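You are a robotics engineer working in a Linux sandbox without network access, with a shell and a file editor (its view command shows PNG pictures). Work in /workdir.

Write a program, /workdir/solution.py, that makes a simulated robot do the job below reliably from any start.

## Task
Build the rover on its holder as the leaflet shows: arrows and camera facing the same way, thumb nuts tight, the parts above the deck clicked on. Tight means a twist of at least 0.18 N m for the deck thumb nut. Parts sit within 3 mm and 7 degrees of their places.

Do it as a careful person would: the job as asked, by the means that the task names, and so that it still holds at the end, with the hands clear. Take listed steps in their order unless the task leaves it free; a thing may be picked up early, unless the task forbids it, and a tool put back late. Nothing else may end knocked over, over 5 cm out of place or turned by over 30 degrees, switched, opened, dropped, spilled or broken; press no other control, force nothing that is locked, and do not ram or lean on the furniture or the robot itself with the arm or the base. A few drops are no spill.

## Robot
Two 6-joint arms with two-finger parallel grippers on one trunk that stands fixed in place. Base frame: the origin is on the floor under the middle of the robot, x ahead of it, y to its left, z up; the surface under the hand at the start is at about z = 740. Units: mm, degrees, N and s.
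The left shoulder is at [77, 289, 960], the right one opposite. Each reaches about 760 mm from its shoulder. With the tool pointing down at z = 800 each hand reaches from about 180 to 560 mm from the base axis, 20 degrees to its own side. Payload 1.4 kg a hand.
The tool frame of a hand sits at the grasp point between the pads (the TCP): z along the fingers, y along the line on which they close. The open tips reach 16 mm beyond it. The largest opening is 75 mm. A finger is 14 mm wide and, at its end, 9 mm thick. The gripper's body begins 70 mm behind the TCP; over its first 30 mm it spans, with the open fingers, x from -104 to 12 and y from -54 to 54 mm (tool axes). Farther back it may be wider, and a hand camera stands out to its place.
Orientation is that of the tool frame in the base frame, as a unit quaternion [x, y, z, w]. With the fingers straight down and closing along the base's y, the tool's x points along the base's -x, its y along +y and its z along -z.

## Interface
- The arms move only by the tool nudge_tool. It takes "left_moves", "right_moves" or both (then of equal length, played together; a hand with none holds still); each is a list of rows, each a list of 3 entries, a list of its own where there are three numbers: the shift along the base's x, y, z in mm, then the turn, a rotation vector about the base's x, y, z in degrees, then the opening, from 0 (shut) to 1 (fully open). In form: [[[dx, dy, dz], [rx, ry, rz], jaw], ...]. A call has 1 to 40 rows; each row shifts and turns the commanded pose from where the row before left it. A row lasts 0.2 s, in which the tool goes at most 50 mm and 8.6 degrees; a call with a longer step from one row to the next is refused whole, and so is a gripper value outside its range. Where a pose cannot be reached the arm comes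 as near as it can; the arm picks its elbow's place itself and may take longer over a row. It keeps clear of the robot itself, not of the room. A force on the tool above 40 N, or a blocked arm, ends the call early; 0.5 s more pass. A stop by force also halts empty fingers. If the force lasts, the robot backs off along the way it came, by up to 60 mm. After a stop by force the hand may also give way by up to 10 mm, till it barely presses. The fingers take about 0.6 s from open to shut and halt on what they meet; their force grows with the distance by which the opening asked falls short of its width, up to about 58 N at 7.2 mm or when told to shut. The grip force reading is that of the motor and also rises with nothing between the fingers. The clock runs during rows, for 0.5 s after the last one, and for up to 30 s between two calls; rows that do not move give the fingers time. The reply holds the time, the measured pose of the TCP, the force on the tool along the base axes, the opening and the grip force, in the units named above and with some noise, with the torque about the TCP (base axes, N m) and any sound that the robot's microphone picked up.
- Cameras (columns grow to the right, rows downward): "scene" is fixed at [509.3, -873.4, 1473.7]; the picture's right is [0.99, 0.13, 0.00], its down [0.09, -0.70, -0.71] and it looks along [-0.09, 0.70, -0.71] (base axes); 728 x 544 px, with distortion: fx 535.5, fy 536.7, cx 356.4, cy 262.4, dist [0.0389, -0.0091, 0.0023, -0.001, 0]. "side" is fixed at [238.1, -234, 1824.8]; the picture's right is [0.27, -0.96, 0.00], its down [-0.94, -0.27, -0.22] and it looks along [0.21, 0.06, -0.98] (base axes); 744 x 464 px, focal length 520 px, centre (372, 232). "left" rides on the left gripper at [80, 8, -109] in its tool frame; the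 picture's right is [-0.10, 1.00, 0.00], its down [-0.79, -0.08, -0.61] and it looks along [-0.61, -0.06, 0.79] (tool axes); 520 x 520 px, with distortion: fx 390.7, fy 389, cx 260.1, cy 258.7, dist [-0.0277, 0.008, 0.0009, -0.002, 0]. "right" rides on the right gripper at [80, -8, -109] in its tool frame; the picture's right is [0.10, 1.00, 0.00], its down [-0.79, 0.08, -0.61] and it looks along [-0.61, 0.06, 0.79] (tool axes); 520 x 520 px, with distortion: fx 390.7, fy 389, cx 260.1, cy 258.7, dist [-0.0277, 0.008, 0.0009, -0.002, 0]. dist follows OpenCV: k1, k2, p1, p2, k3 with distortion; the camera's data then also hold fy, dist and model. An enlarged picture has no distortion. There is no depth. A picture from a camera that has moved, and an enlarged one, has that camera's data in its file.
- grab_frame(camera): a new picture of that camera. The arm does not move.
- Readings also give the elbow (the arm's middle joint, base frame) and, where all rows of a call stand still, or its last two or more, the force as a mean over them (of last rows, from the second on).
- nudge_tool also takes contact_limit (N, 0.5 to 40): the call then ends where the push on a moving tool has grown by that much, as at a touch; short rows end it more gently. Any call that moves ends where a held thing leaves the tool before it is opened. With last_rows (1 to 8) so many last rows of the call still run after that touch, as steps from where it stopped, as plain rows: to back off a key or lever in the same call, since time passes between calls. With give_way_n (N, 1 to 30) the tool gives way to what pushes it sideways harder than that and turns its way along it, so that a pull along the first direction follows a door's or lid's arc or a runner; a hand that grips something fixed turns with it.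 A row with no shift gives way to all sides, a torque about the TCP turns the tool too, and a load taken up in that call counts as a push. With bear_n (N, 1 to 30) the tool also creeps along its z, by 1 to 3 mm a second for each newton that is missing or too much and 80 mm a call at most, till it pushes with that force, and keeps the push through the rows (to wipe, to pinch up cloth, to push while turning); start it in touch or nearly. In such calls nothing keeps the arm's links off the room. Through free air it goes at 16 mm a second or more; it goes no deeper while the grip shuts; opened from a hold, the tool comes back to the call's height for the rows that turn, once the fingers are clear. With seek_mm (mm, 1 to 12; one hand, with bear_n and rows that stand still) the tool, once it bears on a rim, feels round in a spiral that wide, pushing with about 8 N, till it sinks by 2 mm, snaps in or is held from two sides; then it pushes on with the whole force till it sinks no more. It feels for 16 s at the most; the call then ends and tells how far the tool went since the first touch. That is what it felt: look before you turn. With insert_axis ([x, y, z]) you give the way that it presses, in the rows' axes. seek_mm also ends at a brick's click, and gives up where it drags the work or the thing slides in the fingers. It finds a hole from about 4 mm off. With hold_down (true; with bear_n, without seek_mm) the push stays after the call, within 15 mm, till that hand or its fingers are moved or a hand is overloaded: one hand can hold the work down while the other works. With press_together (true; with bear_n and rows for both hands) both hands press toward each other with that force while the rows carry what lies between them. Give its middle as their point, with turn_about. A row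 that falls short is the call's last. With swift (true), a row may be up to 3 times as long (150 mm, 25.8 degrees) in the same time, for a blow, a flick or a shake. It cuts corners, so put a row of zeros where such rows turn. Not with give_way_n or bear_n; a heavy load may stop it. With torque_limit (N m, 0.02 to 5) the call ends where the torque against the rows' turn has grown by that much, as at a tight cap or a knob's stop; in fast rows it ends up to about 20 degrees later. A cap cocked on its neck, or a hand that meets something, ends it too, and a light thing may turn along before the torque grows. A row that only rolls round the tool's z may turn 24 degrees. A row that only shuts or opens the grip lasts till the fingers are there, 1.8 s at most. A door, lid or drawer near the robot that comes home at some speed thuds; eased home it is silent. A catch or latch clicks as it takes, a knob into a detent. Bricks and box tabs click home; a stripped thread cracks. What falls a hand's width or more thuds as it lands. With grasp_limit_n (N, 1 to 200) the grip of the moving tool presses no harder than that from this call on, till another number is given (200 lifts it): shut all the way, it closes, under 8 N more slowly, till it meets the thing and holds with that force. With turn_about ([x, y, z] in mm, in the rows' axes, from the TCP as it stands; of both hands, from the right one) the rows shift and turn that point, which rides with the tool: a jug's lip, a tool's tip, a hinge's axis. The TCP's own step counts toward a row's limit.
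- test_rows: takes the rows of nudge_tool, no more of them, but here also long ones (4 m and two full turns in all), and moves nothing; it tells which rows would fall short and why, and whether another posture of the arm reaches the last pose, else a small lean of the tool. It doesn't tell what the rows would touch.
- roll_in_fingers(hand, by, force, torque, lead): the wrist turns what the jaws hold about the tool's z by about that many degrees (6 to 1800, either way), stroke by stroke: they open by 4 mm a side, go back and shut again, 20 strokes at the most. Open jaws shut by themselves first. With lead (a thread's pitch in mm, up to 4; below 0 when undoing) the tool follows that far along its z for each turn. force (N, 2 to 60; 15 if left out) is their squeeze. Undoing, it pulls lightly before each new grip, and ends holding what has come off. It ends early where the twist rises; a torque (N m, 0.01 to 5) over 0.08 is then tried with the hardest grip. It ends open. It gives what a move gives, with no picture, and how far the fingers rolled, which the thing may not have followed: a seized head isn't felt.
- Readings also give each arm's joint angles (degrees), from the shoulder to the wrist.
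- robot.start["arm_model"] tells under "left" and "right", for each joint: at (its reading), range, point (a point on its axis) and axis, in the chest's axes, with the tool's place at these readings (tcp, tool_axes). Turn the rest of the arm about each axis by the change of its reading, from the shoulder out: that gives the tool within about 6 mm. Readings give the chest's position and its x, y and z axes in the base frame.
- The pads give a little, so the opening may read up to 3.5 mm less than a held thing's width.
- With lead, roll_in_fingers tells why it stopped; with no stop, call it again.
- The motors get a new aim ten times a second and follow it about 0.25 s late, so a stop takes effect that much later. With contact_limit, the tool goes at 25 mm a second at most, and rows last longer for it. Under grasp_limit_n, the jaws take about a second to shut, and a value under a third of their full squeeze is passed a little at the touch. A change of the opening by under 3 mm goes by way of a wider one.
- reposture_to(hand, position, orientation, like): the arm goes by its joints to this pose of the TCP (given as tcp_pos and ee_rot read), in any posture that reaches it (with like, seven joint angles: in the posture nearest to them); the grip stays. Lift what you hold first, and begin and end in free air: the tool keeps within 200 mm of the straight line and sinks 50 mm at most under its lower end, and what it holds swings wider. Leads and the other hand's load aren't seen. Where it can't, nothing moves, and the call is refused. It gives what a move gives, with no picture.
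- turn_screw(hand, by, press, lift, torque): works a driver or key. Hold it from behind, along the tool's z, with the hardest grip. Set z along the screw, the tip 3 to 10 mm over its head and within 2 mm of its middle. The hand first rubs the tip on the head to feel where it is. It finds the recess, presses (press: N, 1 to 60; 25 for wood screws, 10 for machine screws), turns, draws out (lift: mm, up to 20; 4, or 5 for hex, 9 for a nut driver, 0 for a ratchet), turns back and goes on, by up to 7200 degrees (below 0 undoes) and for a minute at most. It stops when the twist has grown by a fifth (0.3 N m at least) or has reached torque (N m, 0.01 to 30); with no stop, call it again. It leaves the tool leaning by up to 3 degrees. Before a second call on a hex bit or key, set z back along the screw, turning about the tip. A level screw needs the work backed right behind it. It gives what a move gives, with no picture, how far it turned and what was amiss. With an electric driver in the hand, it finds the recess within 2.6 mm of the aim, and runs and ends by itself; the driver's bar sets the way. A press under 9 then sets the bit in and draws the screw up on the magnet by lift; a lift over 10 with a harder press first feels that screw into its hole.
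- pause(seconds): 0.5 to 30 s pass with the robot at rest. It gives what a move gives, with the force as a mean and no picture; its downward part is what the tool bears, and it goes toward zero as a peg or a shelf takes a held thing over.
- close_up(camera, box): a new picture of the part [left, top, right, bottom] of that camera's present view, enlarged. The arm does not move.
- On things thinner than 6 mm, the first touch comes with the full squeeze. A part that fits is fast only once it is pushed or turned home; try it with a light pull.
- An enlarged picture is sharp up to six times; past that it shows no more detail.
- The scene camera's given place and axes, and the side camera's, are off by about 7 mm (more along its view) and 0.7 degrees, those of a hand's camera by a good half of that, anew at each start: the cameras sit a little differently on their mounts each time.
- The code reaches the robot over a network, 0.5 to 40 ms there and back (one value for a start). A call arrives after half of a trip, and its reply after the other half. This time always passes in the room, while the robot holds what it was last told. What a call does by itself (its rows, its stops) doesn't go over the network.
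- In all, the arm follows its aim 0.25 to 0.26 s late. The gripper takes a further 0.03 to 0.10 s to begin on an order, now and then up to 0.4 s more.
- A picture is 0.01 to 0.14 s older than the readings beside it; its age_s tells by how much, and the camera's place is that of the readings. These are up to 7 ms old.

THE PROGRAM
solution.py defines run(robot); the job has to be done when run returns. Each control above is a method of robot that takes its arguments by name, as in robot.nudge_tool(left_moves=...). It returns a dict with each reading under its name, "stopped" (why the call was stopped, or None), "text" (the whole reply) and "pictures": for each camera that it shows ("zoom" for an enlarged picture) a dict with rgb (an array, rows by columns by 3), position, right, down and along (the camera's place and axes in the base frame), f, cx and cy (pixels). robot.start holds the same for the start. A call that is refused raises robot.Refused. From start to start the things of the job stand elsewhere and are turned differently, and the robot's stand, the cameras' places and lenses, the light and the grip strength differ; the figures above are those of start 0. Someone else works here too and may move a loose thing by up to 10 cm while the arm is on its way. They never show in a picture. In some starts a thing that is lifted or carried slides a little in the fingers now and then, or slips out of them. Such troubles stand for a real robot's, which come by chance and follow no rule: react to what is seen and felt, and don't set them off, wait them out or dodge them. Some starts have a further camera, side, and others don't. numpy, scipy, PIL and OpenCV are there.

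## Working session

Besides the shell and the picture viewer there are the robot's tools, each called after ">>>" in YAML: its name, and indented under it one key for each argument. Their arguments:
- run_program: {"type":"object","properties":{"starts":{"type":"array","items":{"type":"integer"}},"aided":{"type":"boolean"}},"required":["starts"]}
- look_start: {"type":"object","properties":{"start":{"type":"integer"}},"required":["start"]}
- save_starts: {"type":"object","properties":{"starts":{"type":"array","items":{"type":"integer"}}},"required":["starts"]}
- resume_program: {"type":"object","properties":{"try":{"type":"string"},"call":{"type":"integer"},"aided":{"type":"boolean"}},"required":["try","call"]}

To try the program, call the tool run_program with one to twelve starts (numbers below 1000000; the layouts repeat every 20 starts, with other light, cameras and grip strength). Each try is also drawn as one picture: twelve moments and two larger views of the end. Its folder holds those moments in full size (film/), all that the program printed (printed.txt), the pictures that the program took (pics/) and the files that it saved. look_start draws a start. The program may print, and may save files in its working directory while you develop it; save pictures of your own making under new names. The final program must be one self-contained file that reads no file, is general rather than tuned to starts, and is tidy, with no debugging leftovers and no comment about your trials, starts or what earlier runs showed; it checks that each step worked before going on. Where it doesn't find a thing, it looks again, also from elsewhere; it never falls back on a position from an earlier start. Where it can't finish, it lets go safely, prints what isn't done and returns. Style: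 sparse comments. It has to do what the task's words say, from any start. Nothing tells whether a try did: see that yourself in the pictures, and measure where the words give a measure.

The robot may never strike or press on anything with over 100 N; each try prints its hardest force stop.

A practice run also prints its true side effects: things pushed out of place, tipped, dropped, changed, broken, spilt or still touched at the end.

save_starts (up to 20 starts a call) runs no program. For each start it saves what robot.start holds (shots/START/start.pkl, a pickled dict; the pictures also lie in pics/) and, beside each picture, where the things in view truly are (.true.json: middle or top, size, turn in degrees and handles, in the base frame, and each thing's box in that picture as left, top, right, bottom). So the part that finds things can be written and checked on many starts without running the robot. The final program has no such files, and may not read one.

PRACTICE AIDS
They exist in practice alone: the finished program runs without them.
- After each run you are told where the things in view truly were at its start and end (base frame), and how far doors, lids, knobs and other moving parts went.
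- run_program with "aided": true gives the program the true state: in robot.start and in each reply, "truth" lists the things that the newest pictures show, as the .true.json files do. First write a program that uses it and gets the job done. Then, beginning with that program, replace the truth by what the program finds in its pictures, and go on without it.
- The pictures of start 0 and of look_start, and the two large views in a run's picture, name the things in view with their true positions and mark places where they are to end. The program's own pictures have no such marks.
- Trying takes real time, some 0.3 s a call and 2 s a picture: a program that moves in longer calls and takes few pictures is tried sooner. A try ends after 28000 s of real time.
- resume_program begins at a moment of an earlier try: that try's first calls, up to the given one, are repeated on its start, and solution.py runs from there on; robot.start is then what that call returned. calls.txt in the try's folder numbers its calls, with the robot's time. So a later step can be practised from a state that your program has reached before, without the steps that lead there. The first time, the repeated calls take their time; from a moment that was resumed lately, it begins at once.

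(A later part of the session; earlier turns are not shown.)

```bash
cd /workdir && cat src/70_skills.py src/80_main.py
```

```text
# ---------------------------------------------------------------- taking and leaving things

LIGHT = 2.5


def centred(hold, grasp):
    """The nearest pose in the hand that the closed fingers allow."""
    off = pose_twist(hold @ grasp)
    return twist_pose(off * [1, 0, 1, 0, 1, 0]) @ inv(grasp)


def close(A, B, shift, turn):
    off = pose_twist(inv(A) @ B)
    return norm(off[:3]) < shift and norm(off[3:]) < turn


class Handler(Seeker):
    def approach(self, move):
        """Bring the open hand over the thing and look; gives the move as it can be made from there."""
        arm, thing = move.arm, move.thing
        self.use(arm)
        for _ in range(3):
            arm.jaw = min(move.opening + 10, SPAN)
            above = standoff(self.world, thing.T @ move.grasp, move.way_in, arm.jaw)
            if not self.travel(arm, arm.nearest_joints(above[None])[0]):
                break
            self.locate(arm, thing)
            better = best_move([arm], Site(self.world, thing, thing.T, way_out(self.world, thing), above), move.end)
            if better is None:
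                break
            move = better
            if close(above, standoff(self.world, thing.T @ move.grasp, move.way_in, arm.jaw), 22, 18):
                return move
        thing.fail(thing.T @ move.grasp)
        return None

    def reach(self, move):
        """Lower the fingers round the thing; tells whether they stand well."""
        arm, thing = move.arm, move.thing
        arm.jaw = move.opening
        for tolerance, shares in ((0, (1, 0.75, 0.48)), (1, (0.36, 0)), (1.3, [0]), (1.8, [0]), (2.3, [0])):
            path = [shifted(thing.T @ move.grasp, share * move.way_in) for share in shares]
            arm.glide(path, 25 if tolerance else 50)
            if arm.held_off(path[-1]):
                say('held off', arm.tool[:3, 3] - path[-1][:3, 3])
                return False
            view, others = self.look(arm, None if tolerance else thing.middle), self.world.bodies(thing.middle, 110, [thing])
            level = ramp(unit(thing.middle - view.T[:3, 3])[2], -0.5, -0.1)
            prior = information(thing.T, (3, 3, 3 * level + 1.5), (1, 1, 2), about=thing.shape.centre)
            fit = refine(view, thing.shape, thing.T, prior, grounded(thing.kind, thing.T), others, (12, 8, 5, 4, 3, 2.5))
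            off = pose_twist(inv(arm.tool) @ fit.T @ move.grasp)
            say('at grasp', off, fit.found, fit.match, fit.T[2, 3] - grounded(thing.kind, fit.T)[2, 3], view=view, item=(thing.shape, fit.T))
            if fit.found < 0.35 or fit.match < 0.4 or tolerance and off[2] > 7:
                return False
            thing.T = fit.T
            if np.all(np.abs(off) < tolerance * np.array([2, 2.2, 2, 2.5, 5, 2.5])):
                return True
        return False

    def grip(self, move):
        """Close the fingers on the thing; tells whether the hand has it."""
        move = self.approach(move)
        if move is None:
            return False
        arm, thing = move.arm, move.thing
        if self.reach(move):
            self.hold = self.sure_hold = centred(inv(arm.tool) @ thing.T, move.grasp)
            arm.set_jaw(move.width - 0.5, 0)
            say('closed', arm.gap - move.width)
            if -4.5 < arm.gap - move.width < 3:
                self.held, self.move = thing, move
                arm.load = (WEIGHTS.get(thing.kind, 0.15), apply(self.hold, thing.shape.centre))
                return True
            arm.set_jaw(move.opening)
        thing.fail(thing.T @ move.grasp)
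        arm.glide([shifted(arm.tool, move.way_in)])
        return False

    def take(self, move):
        """Pick the thing up; tells whether the hand has it."""
        if not self.grip(move):
            return False
        self.active.glide([shifted(self.active.tool, shift) for shift in self.move.start.way_out], hold=0)
        self.check_grip()
        return True

    def drag(self, thing):
        """Draw a thing that no hand can take into the open, but not a button by its cap; tells whether that could be done."""
        if thing.kind is BUTTON and thing.T[2, 2] > 0.7:
            return False
        plan = best_drag(self.world, self.arms, thing, self.chassis.T)
        for _ in range(3):
            if plan is None:
                return False
            arm, tool, way_in, _ = plan
            self.use(arm)
            arm.jaw, above = 0.0, standoff(self.world, tool, way_in, 0)
            say('== drag', thing.kind.name, thing.middle, arm.name, arm.rough_joints(tool), plan[3], arm.robot.t)
            self.travel(arm, arm.nearest_joints(above[None])[0])
            self.locate(arm, thing)
            plan = best_drag(self.world, [arm], thing, self.chassis.T, tool)
            if plan and close(above, standoff(self.world, plan[1], plan[2], 0), 25, 20):
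                self.draw(thing, *plan)
                return True
            plan = plan or best_drag(self.world, self.arms, thing, self.chassis.T)
        return False

    def draw(self, thing, arm, tool, way_in, shift):
        """Press the shut fingertips on the thing and slide it along."""
        arm.glide([shifted(tool, share * way_in) for share in (1, 0.4)], 40)
        if not arm.held_off(shifted(tool, 0.4 * way_in)):
            before = thing.middle
            self.world.refit(self.look(arm, before), thing, 8)
            tool = shifted(tool, thing.middle - before)
            arm.glide([shifted(tool, 4 * UP), shifted(tool, -5 * UP)], 20)
            say('pressed', arm.tool[:3, 3] - tool[:3, 3], view=self.look(arm), item=(thing.shape, thing.T))
        if not arm.held_off(tool):
            path = drag_path(arm, arm.tool, shift[None], np.linspace(0, 1, 2 + int(norm(shift) / 5))[1:])[:, 0]
            arm.rub(path, apply(path, [[0, 0, 16]])[:, 0], 3.5)
            moved = apply(arm.tool, [0, 0, 16]) - apply(tool, [0, 0, 16])
            say('dragged', moved, shift)
            thing.T = shifted(thing.T, moved * [1, 1, 0] * (1 if moved[2] > -5 else 0.6))
        arm.glide([shifted(arm.tool, way_in), standoff(self.world, arm.tool, way_in, 0)])
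        thing.failures, thing.misses = thing.failures + [tool], 0
        self.locate(arm, thing)

    def check_grip(self):
        arm, thing = self.active, self.held
        thing.T = arm.tool @ self.hold
        if arm.gap < self.move.width - 7:
            self.held, arm.load = None, NO_LOAD
            self.dropped.add(thing.kind)
            raise self.lose(thing)

    def carry(self, T):
        """Bring the held thing to a pose, or as near to it as the arm can."""
        arm = self.active
        self.travel(arm, arm.nearest_joints((T @ inv(self.hold))[None])[0])
        self.check_grip()

    def lower(self, goal, heights, speed):
        """Move the held thing straight through some heights over its goal; gives its offset from that."""
        self.active.glide([shifted(goal, z * UP) @ inv(self.hold) for z in heights], speed, point=goal[:3, 3])
        self.check_grip()
        off = np.r_[self.held.T[:3, 3] - goal[:3, 3], pose_twist(inv(goal) @ self.held.T)[3:]]
        say('   at', off)
        return off

    def measure_hold(self, view):
        """Find how the thing sits in the fingers now; tells whether the view showed that."""
        arm, thing, grasp = self.active, self.held, self.move.grasp
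        tool, others = arm.tool, self.world.bodies(thing.middle, 60, [thing])

        def pulled(hold, sideways=3.0, tilt=5.0):
            T, across = tool @ centred(hold, grasp), unit(np.cross(tool[:3, 1], UP))
            axes = np.c_[across, tool[:3, 1], np.cross(across, tool[:3, 1])]
            prior = information(T, (sideways, 0.6, 3), (0.6, tilt, 0.8), axes, apply(grasp, [0, 0, 9]))
            return refine(view, thing.shape, tool @ hold, prior, T, others, (10, 7, 5, 4, 3, 2.5))

        fit = pulled(self.sure_hold, *((0.6, 0.5) if thing.shape.radius < 30 else (3, 1.2 if thing.kind is DRIVE else 0.6)))
        if fit.found < 0.75:
            turns = pose((0, 0, 9)) @ pose(R=spin(1, np.arange(-48, 49, 6))) @ pose((0, 0, -9))
            poses = slide(view, thing.shape, tool @ turns @ self.hold, 14, level=False)[:4] if fit.found < 0.62 else []
            other = max((pulled(hold) for hold in [self.hold] + [inv(tool) @ T for T in poses]), key=lambda f: f.found)
            if other.found > max(fit.found + 0.12, 0.5):
                say('slid', fit.found, pose_twist(inv(tool) @ fit.T @ grasp))
                fit, self.sure_hold = other, inv(tool) @ other.T
        say('hold', pose_twist(inv(tool) @ fit.T @ grasp), fit.found, fit.match, fit.seen, view=view, item=(thing.shape, fit.T))
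        if fit.found > 0.35:
            self.hold, thing.T = inv(tool) @ fit.T, fit.T
        return fit.found > 0.35

    def as_held(self):
        """The grasp that the hand really has."""
        return Grasps(self.held.kind, [inv(self.hold)], [self.move.width], [0])

    def open_hand(self):
        arm = self.active
        arm.load = NO_LOAD
        arm.relax(LIGHT * arm.clicked)
        arm.set_jaw(self.move.release)
        self.held = None

    def let_go(self):
        self.open_hand()
        self.active.glide([shifted(self.active.tool, self.move.way_back)])

    def put_down(self, planned=True):
        """Leave the held thing on the table: where the move meant it to go if that can be, else at the nearest free place."""
        arm, thing, move = self.active, self.held, self.move
        for _ in range(3):
            if not planned:
                site = resting_site(self.world, arm, thing, self.chassis.T, self.as_held())
                if site is None:
                    raise Unfinished(f'there is no place to put the {thing.kind.name} down')
                move.end_at(site, 0, inv(self.hold))
            before = self.hold
            self.carry(shifted(move.goal, 30 * UP))
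            self.measure_hold(self.look(arm))
            planned = close(before, self.hold, 6, 6)
            if planned:
                break
        self.lower(move.goal, (16, -7), 30)
        self.let_go()
        thing.T, thing.misses = pose(np.r_[thing.T[:2, 3], move.goal[2, 3]], move.goal[:3, :3]), 0


# ---------------------------------------------------------------- the job

class Job(Fitter):
    tries = 0

    def base_of(self, step):
        return self.chassis if step.base is CHASSIS else self.fitted[step.base, 0]

    def open_seats(self, step):
        return {k: self.base_of(step).T @ seat for k, seat in enumerate(step.seats) if (step.kind, k) not in self.fitted}

    def foresee(self, step):
        """The parts as they will sit by the time of a step, and that step's seats."""
        bases, parts = {CHASSIS: self.chassis.T}, []
        for earlier in STEPS:
            seats = bases[earlier.base] @ np.array(earlier.seats)
            if earlier is step:
                return parts, seats
            bases[earlier.kind] = seats[0]
            parts += [Thing(earlier.kind, T) for T in seats]

    def set_aside(self, thing):
        """Bring a thing to a place where the rover will not be in the way; tells whether there was a way to."""
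        step = next(step for step in STEPS if step.kind is thing.kind)
        parts, seats = self.foresee(step)
        later, start = self.world.changed([], parts), Site(self.world, thing, thing.T, way_out(self.world, thing))
        move = thing.misses < 3 and staged_move(later, self.arms, thing, start, step.site(later, thing, seats[0]), self.chassis.T)
        if not move:
            return self.drag(thing)
        say('== aside', thing.kind.name, thing.middle, move.arm.name, move.cost, move.goal[:3, 3], self.arms[0].robot.t)
        if self.take(move):
            self.put_down()
        return True

    def missing(self, kind):
        return KIT.get(kind, 1) - sum(fitted is kind for fitted, _ in self.fitted) - len(self.world.loose(kind))

    def hemmed_in(self, thing, step, later):
        distance = norm((thing.middle - self.chassis.middle)[:2])
        if distance > 260 or distance < 145 and step.base is not CHASSIS:
            return distance < 145
        cost = taking_cost(later, self.arms, thing)
        return cost > EASY and (distance < 180 or cost > taking_cost(self.world, self.arms, thing) + 1)

    def make_room(self, step):
        """Find a step's parts, and bring out those that the growing rover would put beyond the hands."""
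        world, kinds = self.world, [earlier.kind for earlier in STEPS[:STEPS.index(step)]]
        if self.missing(step.kind) > 0:
            self.hunt(step.kind, KIT.get(step.kind, 1))
        for _ in range(7):
            checkpoint(self, step)
            later = world.changed([t for t in world.things if t.loose and t.kind in kinds], self.foresee(step)[0])
            hemmed = [t for t in world.loose(step.kind) if self.hemmed_in(t, step, later)]
            try:
                if not any(map(self.set_aside, hemmed)):
                    return
            except Lost as lost:
                self.recover(lost.thing)

    def recover(self, thing):
        say('LOST', thing.kind.name, thing.middle)
        if norm((thing.middle - self.plate.middle)[:2]) < 230:
            self.check_rover()
        if self.missing(thing.kind) > 0:
            self.hunt(thing.kind, len(self.world.loose(thing.kind)) + 1, thing.middle)

    def free(self, things):
        """Change the place of one of the things, or else of a neighbour that may be in the way."""
        neighbours = [other for thing in things for other in self.world.near(thing.middle, 60, things) if other.loose]
        if not any(map(self.drag, things)) and not any(map(self.set_aside, neighbours)):
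            raise Unfinished(f'a {things[0].kind.name} lies where no hand can take it')

    def advance(self, step):
        """Fit one part, or at least bring it where it can be fitted from."""
        world, base, seats = self.world, self.base_of(step), self.open_seats(step)
        if not world.loose(step.kind) and not self.hunt(step.kind, 1):
            raise Unfinished(f'a {step.kind.name} was not found')
        things = world.loose(step.kind)
        move, k = half_done(world, self.arms, step, things, seats)
        started = move is not None
        if not started:
            if step.kind is CAMERA:
                self.find_lens(things[0])
            move, k = choose(world, self.arms, step, things, seats, self.chassis.T)
            if move is None or move.thing.misses > 2:
                return self.free(things if move is None else [move.thing])
        thing = move.thing
        say('==', step.kind.name, thing.middle, move.arm.name, 'seat', k, move.cost, angle((thing.T @ move.grasp)[:3, 2], -UP), angle((move.goal @ move.grasp)[:3, 2], -UP), self.arms[0].robot.t, started)
        if step.kind is DECK and k is not None:
            self.rehearse(step, base, move)
        if not (self.grip(move) if started else self.take(move)):
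            return None
        if k is None:
            return self.put_down()
        if started and self.finish_off(step, base) or self.insert(step, base):
            self.let_go()
            thing.T = seats[k]
            if self.active.sound != 'pop':
                thing.loose, self.fitted[step.kind, k] = False, thing
                for arm in self.arms:
                    arm.sound, arm.clicks = None, 0
            return None
        thing.failures.append(self.move.goal @ self.move.grasp)
        self.put_down(planned=False)
        return self.check_rover()

    def finish_off(self, step, base):
        """Make a part fast that was found on its seat, or else lift it off that."""
        move, self.active.sound = self.move, None
        move.goal = min(move.goal @ step.kind.twins, key=lambda T: norm(pose_twist(inv(T) @ self.held.T)[3:]))
        if self.make_fast(step, base, move.goal):
            return True
        self.withdraw(step, move.goal)
        return False

    def inspect(self, plate):
        """Look over the parts on a plate, and count out again those that are not in their seats."""
        world = self.world
        unseen = {key: t for key, t in self.fitted.items() if t.middle[2] > plate.T[2, 3] and t is not plate}
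        for view in self.peer(plate.middle + 20 * UP, 300, 6):
            T = self.sight(view, plate, plate.T)
            for key, thing in list(unseen.items()) if T is not None else ():
                seat, others = T @ inv(plate.T) @ thing.T, world.bodies(thing.middle, 130, [thing])
                fit = refine(view, thing.shape, seat, information(seat, 1.5, 1.5), blockers=others)
                say('inspect', thing.kind.name, pose_twist(inv(seat) @ fit.T), fit.found, fit.match, fit.seen, view=view, item=(thing.shape, fit.T))
                if fit.found > 0.45 and fit.match > 0.55 and fit.seen > 0.4 and close(seat, fit.T, 3.5, 6):
                    del unseen[key]
            if not unseen:
                break
        for key in unseen:
            say('NOT SEATED', key[0].name)
            self.lose(self.fitted.pop(key))
        return not unseen

    def carry_out(self, step):
        while self.open_seats(step):
            checkpoint(self, step)
            self.tries += 1
            if self.tries > 24 + 3 * len(self.fitted):
                raise Unfinished(f'the {step.kind.name} could not be fitted')
            try:
                self.advance(step)
            except Lost as lost:
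                self.recover(lost.thing)

    def build(self):
        for step in STEPS[1:]:
            self.make_room(step)
        for steps in (STEPS[:3], STEPS[3:]):
            for _ in range(3):
                for step in steps:
                    self.carry_out(step)
                if self.inspect(self.plate):
                    break
            else:
                raise Unfinished('not all parts were seen in their seats')

    def clear_hands(self):
        """Leave what is held where it is fast, or else on the table, and draw the arm back."""
        if self.held and self.bears_pull():
            self.let_go()
        elif self.held:
            self.put_down(planned=False)
        if self.active:
            self.travel(self.active, PARK)

    def left_to_do(self):
        counts = {step.kind.name: sum((step.kind, k) not in self.fitted for k in range(len(step.seats))) for step in STEPS}
        return ', '.join(f'{count} x {name}' for name, count in counts.items() if count)


def attempt(action):
    """Tells whether the action ran to its end."""
    try:
        action()
    except Exception as problem:
        say('FAILED', traceback.format_exc())
        print(f'Interrupted: {problem}')
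        return False
    return True


def run(robot):
    job = Job(robot)
    if attempt(job.survey):
        for _ in range(3):
            if attempt(job.build) or not attempt(job.clear_hands) or not attempt(job.check_rover):
                break
    attempt(job.clear_hands)
    print(f'Not fitted: {job.left_to_do()}.' if job.left_to_do() else 'The rover is built.')
```

```bash
cd /workdir && cat src/40_arm.py; cat tools/harness.py; cat tools/final.py
```

```text
# ---------------------------------------------------------------- the arms

LOWER = np.array([-148, -88, 24, -88, 2, -118.0])
UPPER = np.array([173, 118, 175, 88, 178, 118.0])
STIFFNESS = np.array([80, 80, 80, 10, 10, 10]) * DEG
FASTEST = np.array([40, 35, 40, 45, 45, 60.0])
LAG = np.array([0.06, 0.06, 0.06, 0.16, 0.16, 0.16])
ROW = 0.2
SPAN = 75.0
FOCAL = 390.0
NO_LOAD = (0.0, np.zeros(3))
TIP = np.array([44.0, 0.0, 166.25])


def chain(side, q):
    """A point on each joint's axis, the axes, and the tool's pose, for joint angles q."""
    q = np.moveaxis(np.asarray(q, float), -1, 0)
    turn = spin(2, side * q[0])
    base = np.broadcast_to([60.0, -300.0 * side, 960.0], turn.shape[:-1])
    shoulder = base + 20 * turn[..., 0]
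    elbow = shoulder + 264 * (turn @ spin(1, q[1]))[..., 2]
    wrist = elbow + turn @ spin(1, q[1] + q[2]) @ np.array([-60.0, 0.0, 245.0])
    pitch = turn @ spin(1, q[1] + q[2] + q[3])
    hand = wrist + 74 * pitch[..., 2]
    R = pitch @ spin(0, side * (q[4] - 90)) @ spin(2, side * q[5])
    axes = [side * turn[..., 2]] + [turn[..., 1]] * 3 + [side * pitch[..., 0], side * R[..., 2]]
    return np.stack([base, shoulder, elbow, wrist, hand, hand], -2), np.stack(axes, -2), pose(hand + R @ TIP, R)


def solve(side, T):
    """Joint angles for the tool's pose; the elbow is left straight where it is out of reach."""
    R = T[..., :3, :3]
    x, y, z = np.moveaxis(T[..., :3, 3] - R @ TIP - [60.0, -300.0 * side, 960.0], -1, 0)
    turn = np.arctan2(y, x) / DEG
    M = spin(2, -turn) @ R
    pitch = wrap(np.arctan2(M[..., 0, 2], M[..., 2, 2]) / DEG - 140) + 140
    M = spin(1, -pitch) @ M
    swing = np.arctan2(-M[..., 1, 2], M[..., 2, 2]) / DEG
    roll = np.arctan2(-M[..., 0, 1], M[..., 0, 0]) / DEG
    r, z = np.hypot(x, y) - 20 - 74 * np.sin(pitch * DEG), z - 74 * np.cos(pitch * DEG)
    upper, fore = 264.0, np.hypot(60, 245)
    bend = np.arccos(np.clip((r * r + z * z - upper ** 2 - fore ** 2) / (2 * upper * fore), -1, 1))
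    lift = (np.arctan2(r, z) - np.arctan2(fore * np.sin(bend), upper + fore * np.cos(bend))) / DEG
    elbow = (bend + np.arctan2(60, 245)) / DEG
    return np.stack([side * turn, lift, elbow, pitch - lift - elbow, 90 + side * swing, side * roll], -1)


def leeway(q):
    """Degrees left to the nearest joint's end."""
    return np.minimum(q - LOWER - [0, 0, 1, 0, 0, 0], UPPER - q).min(-1)


def joint_torques(side, q, force, point):
    """Torques in N m that make up a force at a point of the hand."""
    points, axes, _ = chain(side, q)
    return np.sum(axes * np.cross(np.asarray(point)[..., None, :] - points, force), -1) / 1000


def own_weight(side, q):
    points, axes, T = chain(side, q)
    middles = [(points[..., 1, :] + points[..., 2, :]) / 2, (points[..., 2, :] + points[..., 3, :]) / 2,
               points[..., 3, :], points[..., 4, :], points[..., 4, :] + 70 * T[..., :3, 2]]
    return sum(np.sum(axes * np.cross(middle[..., None, :] - points, -UP), -1) * (np.arange(6) <= k + 1) * mass / 102
               for k, (middle, mass) in enumerate(zip(middles, (1.4, 1.0, 0.45, 0.35, 0.9))))


def friction(side, q):
    """Degrees by which each joint trails its aim; that grows with the joint's load."""
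    return [0.33, 0.45, 0.35, 0.5, 0.63, 0.57] + np.abs(own_weight(side, q)) * [0, 0.085, 0.09, 0.3, 0.3, 0]


def camera_pose(picture):
    U, _, V = np.linalg.svd(np.c_[picture['right'], picture['down'], picture['along']])
    return pose(picture['position'], U @ V)


class Errors:
    """How an arm differs from its readings: its stand, its joints' zeros, their flex and slack, its fingers' place."""
    SPREAD = np.r_[20, 20, 10, 1, 1, 3, 0.01, [1.5] * 2, [3] * 3, 0.001, [0.1] * 2, [0.7] * 2, 0.1,
                   [0.06] * 6, [2] * 3, [0.3] * 3]
    USUAL = np.r_[[0] * 12, 0, 0.1, 0.1, 0.7, 0.3, 0, [-0.1] * 6, [0] * 6]

    def __init__(self, values=USUAL):
        self.values = values
        self.zero, self.flex, self.slack = values[6:24].reshape(3, 6)
        self.stand, self.tip = twist_pose(values[:6]), twist_pose(values[24:])


class Arm:
    """One arm, driven by its joints, with each aim set ahead by what friction and damping hold back."""

    def __init__(self, robot, name):
        self.robot, self.name, self.side = robot, name, 1 if name == 'right' else -1
        self.home = pose([60, -300 * self.side, 960])
        self.errors, self.drift, self.jaw, self.load = Errors(), np.zeros(3), SPAN, NO_LOAD
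        self.sound, self.clicks = None, 0
        self.read(robot.start)
        self.aim, self.rows = self.q.copy(), 0
        self.mount = inv(chain(self.side, self.q)[2]) @ camera_pose(robot.start['pictures'][name])
        self.camera, self.wood = self.mount, None

    def read(self, reply):
        p = reply[self.name + '_tcp_pos']
        turned = solve(self.side, pose(p, Rotation.from_quat(reply[self.name + '_ee_rot']).as_matrix()))
        joints = np.delete(reply[self.name + '_joint angles'], 2)
        self.q = solve(self.side, pose(p, chain(self.side, (turned + joints) / 2)[2][:3, :3]))
        self.overstretched = joints[2] < 18
        self.gap, self.stopped, self.text = reply[self.name + '_finger_gap'], reply.get('stopped'), reply.get('text', '')
        self.force, self.torque = np.array([reply[self.name + '_contact_force'], reply[self.name + '_wrist_torque']])
        self.listen(self.text)

    def listen(self, text):
        """A part snaps as it clicks on, and pops as it comes off again."""
        for sound in re.findall('snap|pop', ' '.join(re.findall('heard.*', text))):
            self.sound, self.clicks = sound, self.clicks + (1 if sound == 'snap' else -1)

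    @property
    def clicked(self):
        return self.sound == 'snap'

    def sag(self, q):
        """What must be added to the aims to bear the arm and its load: a weight at a point in the tool's frame."""
        weight, point = self.load
        T = chain(self.side, q)[2]
        torque = joint_torques(self.side, q, weight * UP, T[..., :3, 3] + T[..., :3, :3] @ point)
        return torque / STIFFNESS - 0.02 * own_weight(self.side, q)

    def strain(self):
        return np.clip((self.aim - self.q - self.sag(self.q)) / friction(self.side, self.q), -1, 1)

    def offsets(self, q, strain, errors):
        return errors.zero + errors.flex * own_weight(self.side, q) + errors.slack * strain

    def tool_at(self, q, strain=0.0, errors=None):
        errors = errors or self.errors
        T = chain(self.side, q + self.offsets(q, strain, errors))[2]
        return shifted(self.home, self.drift) @ errors.stand @ inv(self.home) @ T @ errors.tip

    def rough_joints(self, T):
        back = self.home @ inv(shifted(self.home, self.drift) @ self.errors.stand)
        return solve(self.side, back @ T @ inv(self.errors.tip)) - self.errors.zero

    def joints_for(self, T, strain=0.0):
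        q = self.rough_joints(T)
        true = q + self.errors.zero
        return true - self.offsets(true - self.offsets(q, strain, self.errors), strain, self.errors)

    def nearest_joints(self, tools, strain=0.0, margin=(2.5, 9.5, 2.5)):
        """Joint angles for tool poses; where a joint would come too near its end, the tool leans in or out instead."""
        across = unit(np.cross(tools[:, :3, 3] - self.home[:3, 3], UP))
        leans = np.r_[0, np.outer(np.arange(1, 50), [1, -1]).ravel()]
        turns = Rotation.from_rotvec((leans[:, None, None] * DEG * across).reshape(-1, 3)).as_matrix()
        q = self.joints_for(pose(tools[:, :3, 3], turns.reshape(len(leans), -1, 3, 3) @ tools[:, :3, :3]), strain)
        spare = (np.minimum(q - LOWER, UPPER - q)[..., 1:4] - margin).min(-1)
        best = np.argmax(np.minimum(spare, 0) - 0.01 * np.abs(leans)[:, None], 0)
        return np.clip(q[best, np.arange(len(tools))], LOWER + 1, UPPER - 1)

    @property
    def tool(self):
        return self.tool_at(self.q, self.strain())

    def synchronise(self, q=None):
        """Give the arm an aim outright, so that it is known again; tells whether the arm took it."""
        if q is None:
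            self.aim = self.q.copy()
            q = self.q + self.sag(self.q) + self.overstretched * np.array([0, -18, 28, -12, 0, 0])
        q = np.clip(q, LOWER + 0.3, UPPER - 0.3)
        T = chain(self.side, q)[2]
        try:
            self.read(self.robot.reposture_to(hand=self.name, position=T[:3, 3].tolist(), like=np.insert(q, 2, 0).tolist(),
                                              orientation=Rotation.from_matrix(T[:3, :3]).as_quat().tolist()))
        except self.robot.Refused:
            say('refused reposture')
            return False
        self.aim, self.rows = q, 0
        return True

    def refresh(self, rows=100):
        """The sum of many rows drifts, and a stop of either arm resets both: give the aim outright now and then."""
        if self.rows >= rows:
            self.synchronise(self.aim)

    def send(self, aims, **options):
        """Play joint aims, one for each row, split where a row would be too long; tells whether all were played."""
        path = [self.aim]
        for aim in np.clip(aims, LOWER + 0.3, UPPER - 0.3):
            step = pose_twist(inv(chain(self.side, path[-1])[2]) @ chain(self.side, aim)[2])
            path += list(np.linspace(path[-1], aim, 2 + int(max(norm(step[:3]) / 47, norm(step[3:]) / 8.2)))[1:])
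        T = chain(self.side, path)[2]
        shifts = np.diff(T[:, :3, 3], axis=0)
        turns = Rotation.from_matrix(T[1:, :3, :3] @ T[:-1, :3, :3].transpose(0, 2, 1)).as_rotvec() / DEG
        rows = [[s, t, self.jaw / SPAN] for s, t in zip(shifts.tolist(), turns.tolist())]
        for first in range(0, len(rows), 40):
            self.read(self.robot.nudge_tool(**{self.name + '_moves': rows[first:first + 40]}, **options))
            self.aim = path[min(first + 40, len(rows))]
            self.rows += len(rows[first:first + 40])
            if self.stopped or self.overstretched or 'short by' in self.text:
                stopped = self.stopped or 'out of reach'
                self.synchronise()
                self.stopped = stopped
                return False
        return True

    def follow(self, path, hold=2, extra=0.0, **options):
        """Run through joint angles, one for each row; extra are torques to be added."""
        path = np.vstack([self.q, path])
        steps = np.diff(path, axis=0)
        ways = np.sign(steps) * (np.abs(path - self.q).max(0) > 0.1)
        for k in range(1, len(ways)):
            ways[k] = np.where(np.abs(steps[k]) < 0.01, ways[k - 1], ways[k])
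        lead = friction(self.side, path[1:])
        if np.abs(path - self.q).max() < 3:
            lead = np.clip((self.aim - self.q - self.sag(self.q)) * ways, lead, 1.4 * lead)
        aims = path[1:] + self.sag(path[1:]) + lead * ways + extra / STIFFNESS
        aims[:-1] += (steps[1:] + steps[:-1]) / 2 * LAG / ROW
        return self.send(np.vstack([aims] + [aims[-1]] * hold), **options)

    def paced(self, route, speed):
        """One set of joint angles for each row along a route, easing in and out; speed is in mm a second."""
        route = np.vstack([np.linspace(a, b, 9)[:-1] for a, b in zip([self.q, *route], route)] + [route[-1]])
        T = chain(self.side, route)[2]
        steps = pose_twist(inv(T[:-1]) @ T[1:])
        seconds = np.r_[0, np.cumsum(np.max([norm(steps[:, :3]) / speed, norm(steps[:, 3:]) / min(38, speed / 2.5),
                                             np.max(np.abs(np.diff(route, axis=0)) / FASTEST, 1)], 0))]
        rise, fall = 1 + speed // 90, min(speed / 16, 4)
        k = np.arange(int(seconds[-1] / ROW + (rise + fall) / 2) + 1) + 0.5
        rate = np.minimum(np.minimum((k + 0.3) / rise, k[::-1] / fall), 1)
        at = np.cumsum(rate) / rate.sum() * seconds[-1]
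        return np.stack([np.interp(at, seconds, joint) for joint in route.T], 1)

    def go(self, route, speed=180.0, hold=2, **options):
        return self.follow(self.paced(np.atleast_2d(route), speed), hold, **options)

    def glide(self, targets, speed=70.0, hold=2, point=None):
        """Move the tool along straight lines through the poses; for a point's sake, the wrist does the finest turn."""
        tools = [self.tool]
        for T in targets:
            start, twist = tools[-1], pose_twist(inv(tools[-1]) @ T)
            tools += list(start @ twist_pose(np.linspace(0, 1, 2 + int(norm(twist[:3]) / 12))[1:, None] * twist))
        q = self.joints_for(np.array(tools), self.strain())
        steps = np.diff(q, axis=0)
        strain = np.where(np.abs(steps) > 0.1, np.sign(steps), self.strain())
        q = self.nearest_joints(np.array(tools[1:]), strain, 1.5)
        if point is not None and np.abs(q[:, 0] - self.q[0]).max() < 0.3:
            points, axes, _ = chain(self.side, q[-1])
            J = np.vstack([np.cross(axes, point - points).T * DEG, axes.T]) * np.c_[[3, 3, 3, 1, 1, 3]]
            q += np.outer(self.q[0] - q[:, 0], np.r_[1, np.linalg.lstsq(J[:, 1:], -J[:, 0], rcond=None)[0]])
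        return self.go(np.clip(q, LOWER, UPPER), speed, hold)

    def held_off(self, T):
        """Tells whether something kept the tool from a pose; a stretched arm misses by too much to tell."""
        return bool(self.stopped) or self.q[2] > 48 and norm(self.tool[:3, 3] - T[:3, 3]) > 7.5

    def pushing(self, force, point, q):
        """The aims that make a force at a point of the hand, with the joints at q."""
        ways = np.sign(self.joints_for(shifted(self.tool, 3 * unit(force))) - self.joints_for(self.tool))
        return q + self.sag(q) + friction(self.side, q) * ways + joint_torques(self.side, q, force, point) / STIFFNESS

    def push(self, force, point, q=None, rows=4, hold=2):
        aim = self.pushing(force, point, self.q if q is None else q)
        return self.send(np.vstack([np.linspace(self.aim, aim, rows + 1)[1:]] + [aim] * hold))

    def rub(self, tools, point, force, grip=0.4):
        """Slide through the poses, one for each row, pressing a point of the hand down."""
        q = self.nearest_joints(tools, self.strain(), 1.5)
        along = unit(np.gradient(tools[:, :3, 3], axis=0))
        return self.follow(q, 1, joint_torques(self.side, q, force * (grip * along - UP)[:, None], point))

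    def relax(self, force=0.0):
        """Take the strain off the arm, all but a light push downward."""
        push = joint_torques(self.side, self.q, -force * UP, self.tool[:3, 3]) / STIFFNESS
        return self.send(np.linspace(self.aim, self.q + self.sag(self.q) + push, 5 if force else 3)[1:])

    def set_jaw(self, *widths):
        for width in widths:
            self.jaw = float(np.clip(width, 0, SPAN))
            self.send([self.aim])

    def snap(self, point=None, radius=None):
        """A picture, enlarged round a point if one is given, taken once the arm is still."""
        box = [0, 0, 520, 520]
        if point is not None:
            x, y, z = apply(inv(self.tool @ self.camera), point)
            half = np.clip(FOCAL * radius / max(z, 1), 44, 260)
            middle = np.clip(np.array([x, y]) * FOCAL / max(z, 1) + 260, half, 520 - half)
            box = np.r_[middle - half, middle + half].round().astype(int).tolist()
        for _ in range(3):
            reply = self.robot.close_up(camera=self.name, box=box)
            self.listen(reply['text'])
            picture = reply['pictures']['zoom']
            if norm(picture['position'] - (chain(self.side, self.q)[2] @ self.mount)[:3, 3]) < 2.8:
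                break
            say('moving', picture['position'] - (chain(self.side, self.q)[2] @ self.mount)[:3, 3])
            self.read(self.robot.pause(seconds=0.5))
        return picture

    def vantages(self, point, distance, slants=(10, 25, 40), rolls=(-40, 0, 40), rise=10):
        """Joint angles from which the camera sees a point just beyond the fingertips."""
        way, slant, roll = (g.ravel() for g in np.meshgrid(np.arange(0, 360, 20.0), slants, rolls))
        sight = spin(2, way) @ spin(1, -slant) @ np.array([[0, 1, 0], [1, 0, 0], [0, 0, -1.0]]) @ spin(2, roll)
        q = self.joints_for(pose(point - distance * sight[..., 2], sight @ spin(0, -rise)) @ inv(self.camera))
        return q[leeway(q) > 3]

    def calibrate(self, sightings):
        """Fit the errors to sightings: (q, strain, a thing's pose from the camera, its true pose)."""
        q, strain, seen, true = (np.array(column) for column in zip(*sightings))

        def misfit(values):
            off = pose_twist(inv(true) @ self.tool_at(q, strain, Errors(values)) @ self.camera @ seen)
            return np.r_[(off / [0.5, 0.5, 0.6, 0.25, 0.25, 0.15]).ravel(), (values - Errors.USUAL) / Errors.SPREAD]

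        result = least_squares(misfit, self.errors.values, x_scale=Errors.SPREAD, loss='soft_l1', f_scale=2.0, max_nfev=12)
        self.errors = Errors(result.x)
        return result.fun[:6 * len(q)].reshape(-1, 6)


import sys,os,pickle,copyreg,time,json,traceback,io
import lib
from lib import *
np.set_printoptions(suppress=True,precision=2,linewidth=170)
NAMED={k:v for k,v in vars(lib).items() if isinstance(v,Kind)}
NAMED.update({k+'.shape':v.shape for k,v in list(NAMED.items())})
IDS={id(v):k for k,v in NAMED.items()}
class Pk(pickle.Pickler):
    def persistent_id(self,o):
        if isinstance(o,Spy): return 'robot'
        return IDS.get(id(o))
def dump(o,f):
    with open(f,'wb') as h: Pk(h).dump(o)
def load(f,robot=None):
    class U(pickle.Unpickler):
        def persistent_load(self,k): return robot if k=='robot' else NAMED[k]
    return U(open(f,'rb')).load()
class Spy:
    def __init__(s,robot,n=0): s.r=robot; s.n=n; s.start=robot.start; s.Refused=robot.Refused; s.t=robot.start.get('time',0); s.log=[]
    def __getattr__(s,k):
        f=getattr(s.r,k)
        def g(**kw):
            if s.n>1450: raise SystemExit('dev budget')
            s.n+=1; r=f(**kw); s.t=r.get('time',s.t); s.last=r if 'left_tcp_pos' in r else s.last
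            s.log.append((s.n,k,kw,{a:b for a,b in r.items() if a!='pictures'}))
            if k not in('close_up','grab_frame') and heard(r['text']): say(k,'TEXT',heard(r['text']))
            return r
        return g
CUR={}
START=int(os.getcwd().split('start')[1]) if '_start' in os.getcwd() else None
def fmt(x):
    if isinstance(x,np.ndarray): return '['+' '.join(f'{v:.1f}' for v in x.ravel())+']'
    return f'{x:.2f}' if isinstance(x,(float,np.floating)) else str(x)
def say(*a,view=None,item=None):
    spy=CUR.get('spy'); n=spy.n if spy else 0; line=f'{n} '+' '.join(map(fmt,a))
    if 'log' in CUR: CUR['log'].write(line+'\n'); CUR['log'].flush()
    else: print(line)
    if view is not None and spy:
        os.makedirs('views',exist_ok=True); V=CUR.setdefault('view',[None,[]])
        if V[0] is not view: V[:]=[view,[]]
        V[1].append((line,item)); dump((dict(rgb=view.rgb,f=view.f[0],fy=view.f[1],cx=view.c[0]+.5,cy=view.c[1]+.5),view.T,view.wood,view.blockers,V[1]),f'views/{n}.pkl')
def checkpoint(job,step=None):
    if 'spy' in CUR: dump(job,f"ck{CUR['spy'].n}.pkl")
def heard(t): return ' '.join(l for l in t.split('\n') if not l.startswith(('left_','right_','left joints','right joints','time','chest','stops so')))[:400]
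lib.traceback=traceback; lib.heard=heard; lib.say=say; lib.checkpoint=checkpoint
def getview(run,n):
    p,T,w,bl,items=load(f'/workdir/runs/{run}/views/{n}.pkl'); return View(p,T,w,bl),items
def begin(robot):
    """a Job, fresh or from the checkpoint named in /workdir/resume.txt (run call)"""
    CUR['log']=open('say.txt','w')
    if robot.start['time']>0:
        run,n=[l.split() for l in open('/workdir/resume.txt') if l.split()[0].endswith(f'start{START}')][-1]; spy=CUR['spy']=Spy(robot,int(n)); f=f'/workdir/runs/{run}/ck{n}.pkl'
        if os.path.exists(f): job=load(f,spy)
        else:
            job=load(f"/tmp/w{run.split('start')[1]}.pkl",spy)
        job.__class__=Job; job.__dict__.setdefault('fitted',{}); job.__dict__.setdefault('held',None); job.__dict__.setdefault('hold',None)
        for a in job.arms:
            a.robot=spy; a.sound=None; a.read(robot.start); a.__dict__.pop('sag',None); a.__dict__.setdefault('load',(0.,np.zeros(3)))
    else:
        spy=CUR['spy']=Spy(robot); job=Job(spy); job.survey()
    return job
def finish():
    spy=CUR['spy']; dump(spy.log,'calls.pkl'); print('calls',spy.n,'cpu',round(time.process_time()))

lib.Arm.drift=np.zeros(3); lib.Surveyor.dropped=set()
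lib.Arm.clicks=0
# builds the tidy single file from src/: python3 tools/final.py OUT
import ast,sys,glob,re,builtins
text=''.join(open(f).read() for f in sorted(glob.glob('/workdir/src/*.py')))
L=text.split('\n'); drop=set()
hook=lambda n:isinstance(n,ast.Expr) and isinstance(n.value,ast.Call) and getattr(n.value.func,'id','') in('say','checkpoint')
for node in ast.walk(ast.parse(text)):
    if hook(node): drop|=set(range(node.lineno,node.end_lineno+1))
    if isinstance(node,(ast.If,ast.For,ast.While)):
        if node.orelse and all(map(hook,node.orelse)):
            k=node.orelse[0].lineno-1; assert L[k-1].strip()=='else:'; drop.add(k)
        assert not all(map(hook,node.body)),node.lineno
out='\n'.join(l for i,l in enumerate(L,1) if i not in drop).rstrip('\n')+'\n'
tree=ast.parse(out); open(sys.argv[1],'w').write(out)
names=[n for n in ast.walk(tree) if isinstance(n,ast.Name)]; attrs=[n for n in ast.walk(tree) if isinstance(n,ast.Attribute)]
loaded={n.id for n in names if isinstance(n.ctx,ast.Load)}; aload={n.attr for n in attrs if isinstance(n.ctx,ast.Load)}
defined={n.id for n in names if not isinstance(n.ctx,ast.Load)}|set(dir(builtins))
for n in ast.walk(tree):
    if isinstance(n,(ast.FunctionDef,ast.ClassDef)):
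        defined.add(n.name)
        if n.name not in loaded|aload and not n.name.startswith('__') and n.name!='run': print('unused def',n.name)
    if isinstance(n,ast.arg): defined.add(n.arg)
    if isinstance(n,ast.ExceptHandler): defined.add(n.name)
    if isinstance(n,ast.alias):
        a=n.asname or n.name; defined.add(a)
        if a not in loaded: print('unused import',a)
    if isinstance(n,ast.FunctionDef):
        own=[m for m in ast.walk(n) if isinstance(m,ast.Name)]; ld={m.id for m in own if isinstance(m.ctx,ast.Load)}
        for v in {m.id for m in own if isinstance(m.ctx,ast.Store)}|{a.arg for a in n.args.args}:
            if v not in ld and v not in('_','self'): print('unused local',n.name,v)
for n in tree.body:
    if isinstance(n,ast.Assign):
        for m in ast.walk(n):
            if isinstance(m,ast.Name) and isinstance(m.ctx,ast.Store) and m.id not in loaded: print('unused global',m.id)
for a in {n.attr for n in attrs if isinstance(n.ctx,ast.Store)}-aload: print('unused attr',a)
print('undefined',loaded-defined); print('lines',out.count('\n'),'longest',max(map(len,out.split('\n'))),'over 130:',sum(len(l)>130 for l in out.split('\n')))
```

```bash
cd /workdir && python3 tools/final.py /tmp/tidy.py; sed -n 1,60p runs/042_start218/say.txt | cut -c1-220; grep -n "drag\|aside\|FAILED\|Unfinished" runs/042_start218/say.txt | cut -c1-200; cat dev/fake.py
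```

```text
undefined set()
lines 2636 longest 130 over 130: 0
59 noticed wheel drive [571.2 67.0 758.5] [0.0 0.0 1.0] 0.79 0.93
59 noticed mast [545.9 -167.3 738.8] [-0.0 0.0 1.0] 0.83 0.96
59 noticed wheel drive [518.7 295.0 749.4] [-0.0 0.3 0.9] 0.70 0.74
59 noticed battery [363.0 38.4 739.4] [-0.0 -0.0 1.0] 0.87 0.92
59 noticed camera [612.9 -346.9 739.8] [0.0 -0.0 1.0] 0.88 0.96
59 noticed stop button [589.1 -520.6 739.0] [-0.0 -0.0 1.0] 0.81 0.93
59 noticed driver board [301.2 -208.8 740.1] [-0.0 -0.0 1.0] 0.89 0.86
59 noticed spacer [722.0 117.6 739.9] [-0.0 -0.0 1.0] 0.71 0.98
59 noticed thumb nut [346.9 -49.9 741.3] [0.0 0.0 1.0] 0.97 0.96
59 noticed spacer [458.4 54.7 739.4] [0.0 -0.0 1.0] 0.87 0.99
59 noticed thumb nut [362.9 209.8 739.9] [0.0 0.0 1.0] 0.99 0.87
59 noticed thumb nut [299.1 160.8 739.9] [0.0 -0.0 1.0] 0.98 0.90
59 noticed spacer [446.8 107.0 739.3] [0.0 0.0 1.0] 0.97 1.00
59 noticed wheel drive [571.0 -260.1 744.5] [-0.0 0.3 0.9] 0.76 0.93
59 == aside thumb nut [346.9 -49.9 748.5] right 1.09 [432.0 -352.0 740.0] 118.80
64 base [-1.4 1.2 -1.6 0.0 -0.3 0.2] 0.73 0.23
64 refit thumb nut [0.1 -0.5 1.2 -0.1 0.1 0.1] 0.98 0.94 1.00
64 refit battery [2.6 3.3 0.9 0.6 -0.7 0.6] 0.86 0.91 1.00
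66 base [1.1 0.9 1.8 0.2 -0.4 0.3] 0.76 0.21
66 at grasp [-1.7 -1.3 15.6 0.1 -0.7 0.2] 0.99 0.97 3.19
68 at grasp [0.7 -1.0 -0.8 -0.2 -0.6 -0.1] 0.97 0.98 3.34
70 closed -1.80
73 hold [-0.0 -0.1 -1.4 -0.0 -1.0 -0.0] 0.95 0.98 0.95
74    at [1.4 -1.4 2.3 0.0 0.2 -0.1]
77 == drag driver board [301.1 -208.8 749.0] right [-6.1 16.7 163.9 -25.6 77.7 69.2] [20.7 -77.3 0.0] 182.20
79 base [-1.0 -0.3 1.2 -0.1 -0.2 0.1] 0.65 0.77
79 refit driver board [-0.1 0.5 0.4 -0.6 0.3 0.1] 0.83 0.81 0.61
81 base [-1.8 0.8 1.8 0.2 -0.4 0.2] 0.67 0.54
81 refit driver board [-0.3 -0.2 -0.2 -0.3 0.0 0.2] 0.68 0.77 0.74
83 pressed [8.8 0.4 2.9]
85 base [-0.1 0.3 -1.7 -0.0 -0.1 -0.1] 0.64 0.75
85 refit driver board [1.2 -8.6 -0.2 -0.5 -0.0 1.0] 0.81 0.86 0.45
85 == battery [361.1 42.2 752.2] right seat 0 0.39 0.26 0.00 199.80 False
88 refit battery [0.1 -0.2 -0.9 -0.1 0.2 -0.1] 0.91 0.96 1.00
90 at grasp [-1.8 -0.4 17.9 -0.3 -0.0 0.1] 0.86 0.96 -0.60
92 at grasp [-1.7 -0.8 -2.1 -0.2 -0.2 0.2] 0.85 0.93 -0.34
94 at grasp [-0.3 -1.4 -3.5 0.1 -0.2 -0.0] 0.84 0.94 -0.75
96 at grasp [3.5 0.5 4.0 -0.1 0.5 0.4] 0.88 0.96 -0.64
98 at grasp [-1.3 -1.5 -0.6 0.0 -0.2 -0.2] 0.84 0.96 -0.01
100 closed -1.00
103 hold [-0.6 -0.0 -1.7 -0.0 0.2 -0.0] 0.84 0.81 0.98
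103 base [0.3 -0.8 1.3 0.1 0.2 -0.2] 0.61 0.68
104    at [0.0 -0.0 1.8 0.2 -0.3 0.1]
106 hold [-0.2 -0.1 -2.6 -0.1 -0.3 -0.1] 0.88 0.73 0.97
106 base [-0.3 -0.8 1.4 0.2 0.1 -0.2] 0.57 0.66
106 seated [-0.1 -0.5 1.5 0.1 -0.6 -0.0]
109 == wheel drive [563.1 -250.0 761.3] right seat 2 1.15 4.20 15.00 241.50 False
112 refit wheel drive [-1.4 -0.7 2.0 0.2 -0.5 0.3] 0.88 0.97 1.00
114 at grasp [-2.9 0.8 15.1 -0.3 -0.2 0.0] 0.84 0.96 -0.09
116 at grasp [0.8 2.0 -2.1 -0.1 -0.1 0.0] 0.83 0.97 -0.27
118 at grasp [1.7 -0.2 -2.6 -0.2 0.2 -0.6] 0.81 0.96 0.00
120 closed -0.90
123 hold [1.9 -0.1 -2.6 0.0 0.2 -0.4] 0.79 0.96 0.99
123 base [0.4 -0.2 1.4 -0.0 0.2 0.2] 0.67 0.35
124    at [1.3 -0.2 2.2 0.1 0.3 0.0]
126 hold [2.1 0.0 -3.3 -0.0 -0.1 -0.5] 0.81 0.95 0.99
126 base [-0.9 -0.0 1.6 -0.1 0.2 0.4] 0.65 0.27
126 seated [-0.1 -0.0 2.5 -0.1 0.2 -0.1]
129 == wheel drive [556.0 59.4 771.0] left seat 1 2.03 28.90 30.00 273.20 False
134 refit wheel drive [1.1 3.6 2.7 -0.8 0.7 -0.2] 0.82 0.97 0.97
15:59 == aside thumb nut [346.9 -49.9 748.5] right 1.09 [432.0 -352.0 740.0] 118.80
25:77 == drag driver board [301.1 -208.8 749.0] right [-6.1 16.7 163.9 -25.6 77.7 69.2] [20.7 -77.3 0.0] 182.20
385:657 == drag driver board [308.7 -206.1 749.3] right [-14.7 23.6 159.2 -21.5 39.4 -63.0] [-0.0 -80.0 0.0] 1502.50
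388:660 FAILED Traceback (most recent call last):
402:    raise Unfinished(f'a {things[0].kind.name} lies where no hand can take it')
403:lib.Unfinished: a driver board lies where no hand can take it
416:667 FAILED Traceback (most recent call last):
430:    raise Unfinished(f'a {things[0].kind.name} lies where no hand can take it')
431:lib.Unfinished: a driver board lies where no hand can take it
444:675 FAILED Traceback (most recent call last):
458:    raise Unfinished(f'a {things[0].kind.name} lies where no hand can take it')
459:lib.Unfinished: a driver board lies where no hand can take it
# offline: planning part of make_room for all layouts
from harness import *
sys.path.insert(0,'dev'); from worlds import world
class R: t=0
for s in map(int,sys.argv[1:]):
    b=world(s); w=b.world; out=[]; t0=time.time(); lib.say=lambda *a,**k:None
    for a in b.arms: a.robot=R
    short={k.name:n-len(w.loose(k)) for k,n in KIT.items() if n!=len(w.loose(k))}
    if short: out.append(str(short))
    if s==6: print([t.middle for t in w.loose(NUT)],b.chassis.T[:3,3])
    def take(m): b.move=m; out.append(f'{m.thing.kind.name[-6:]}>{m.arm.name[0]}{m.cost:.1f}'); return True
    def put(planned=True): b.move.thing.T=b.move.goal
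    def drag(th):
        if th.kind is BUTTON: return False
        r=best_drag(w,b.arms,th,b.chassis.T); out.append(f'{th.kind.name[-6:]} drag {r[3][:2].round() if r else "**NONE**"}')
        if r: th.T=shifted(th.T,r[3])
        return bool(r)
    b.take,b.put_down,b.drag=take,put,drag; b.hunt=lambda *a,**k:False
    for st in STEPS[1:]: b.make_room(st)
    out.append(f'| {time.time()-t0:.0f}s |'); n=0
    try:
      for st in STEPS:
        for i in range(12):
            seats=b.open_seats(st)
            if not seats: break
            m,k=choose(w,b.arms,st,w.loose(st.kind),seats,b.chassis.T)
            if m is None: b.free(w.loose(st.kind)); continue
            n+=1; m.thing.T=m.goal
            if m.cost>4.4: out.append(f'{st.kind.name[-6:]} c{m.cost:.1f}')
            if k is not None: m.thing.T=seats[k]; m.thing.loose=False; b.fitted[st.kind,k]=m.thing
        else: out.append('**LOOP**'); break
    except Unfinished as e: out.append(f'**{e}**')
    print(s,n,f'{time.time()-t0:.0f}s','; '.join(out),flush=True)
```

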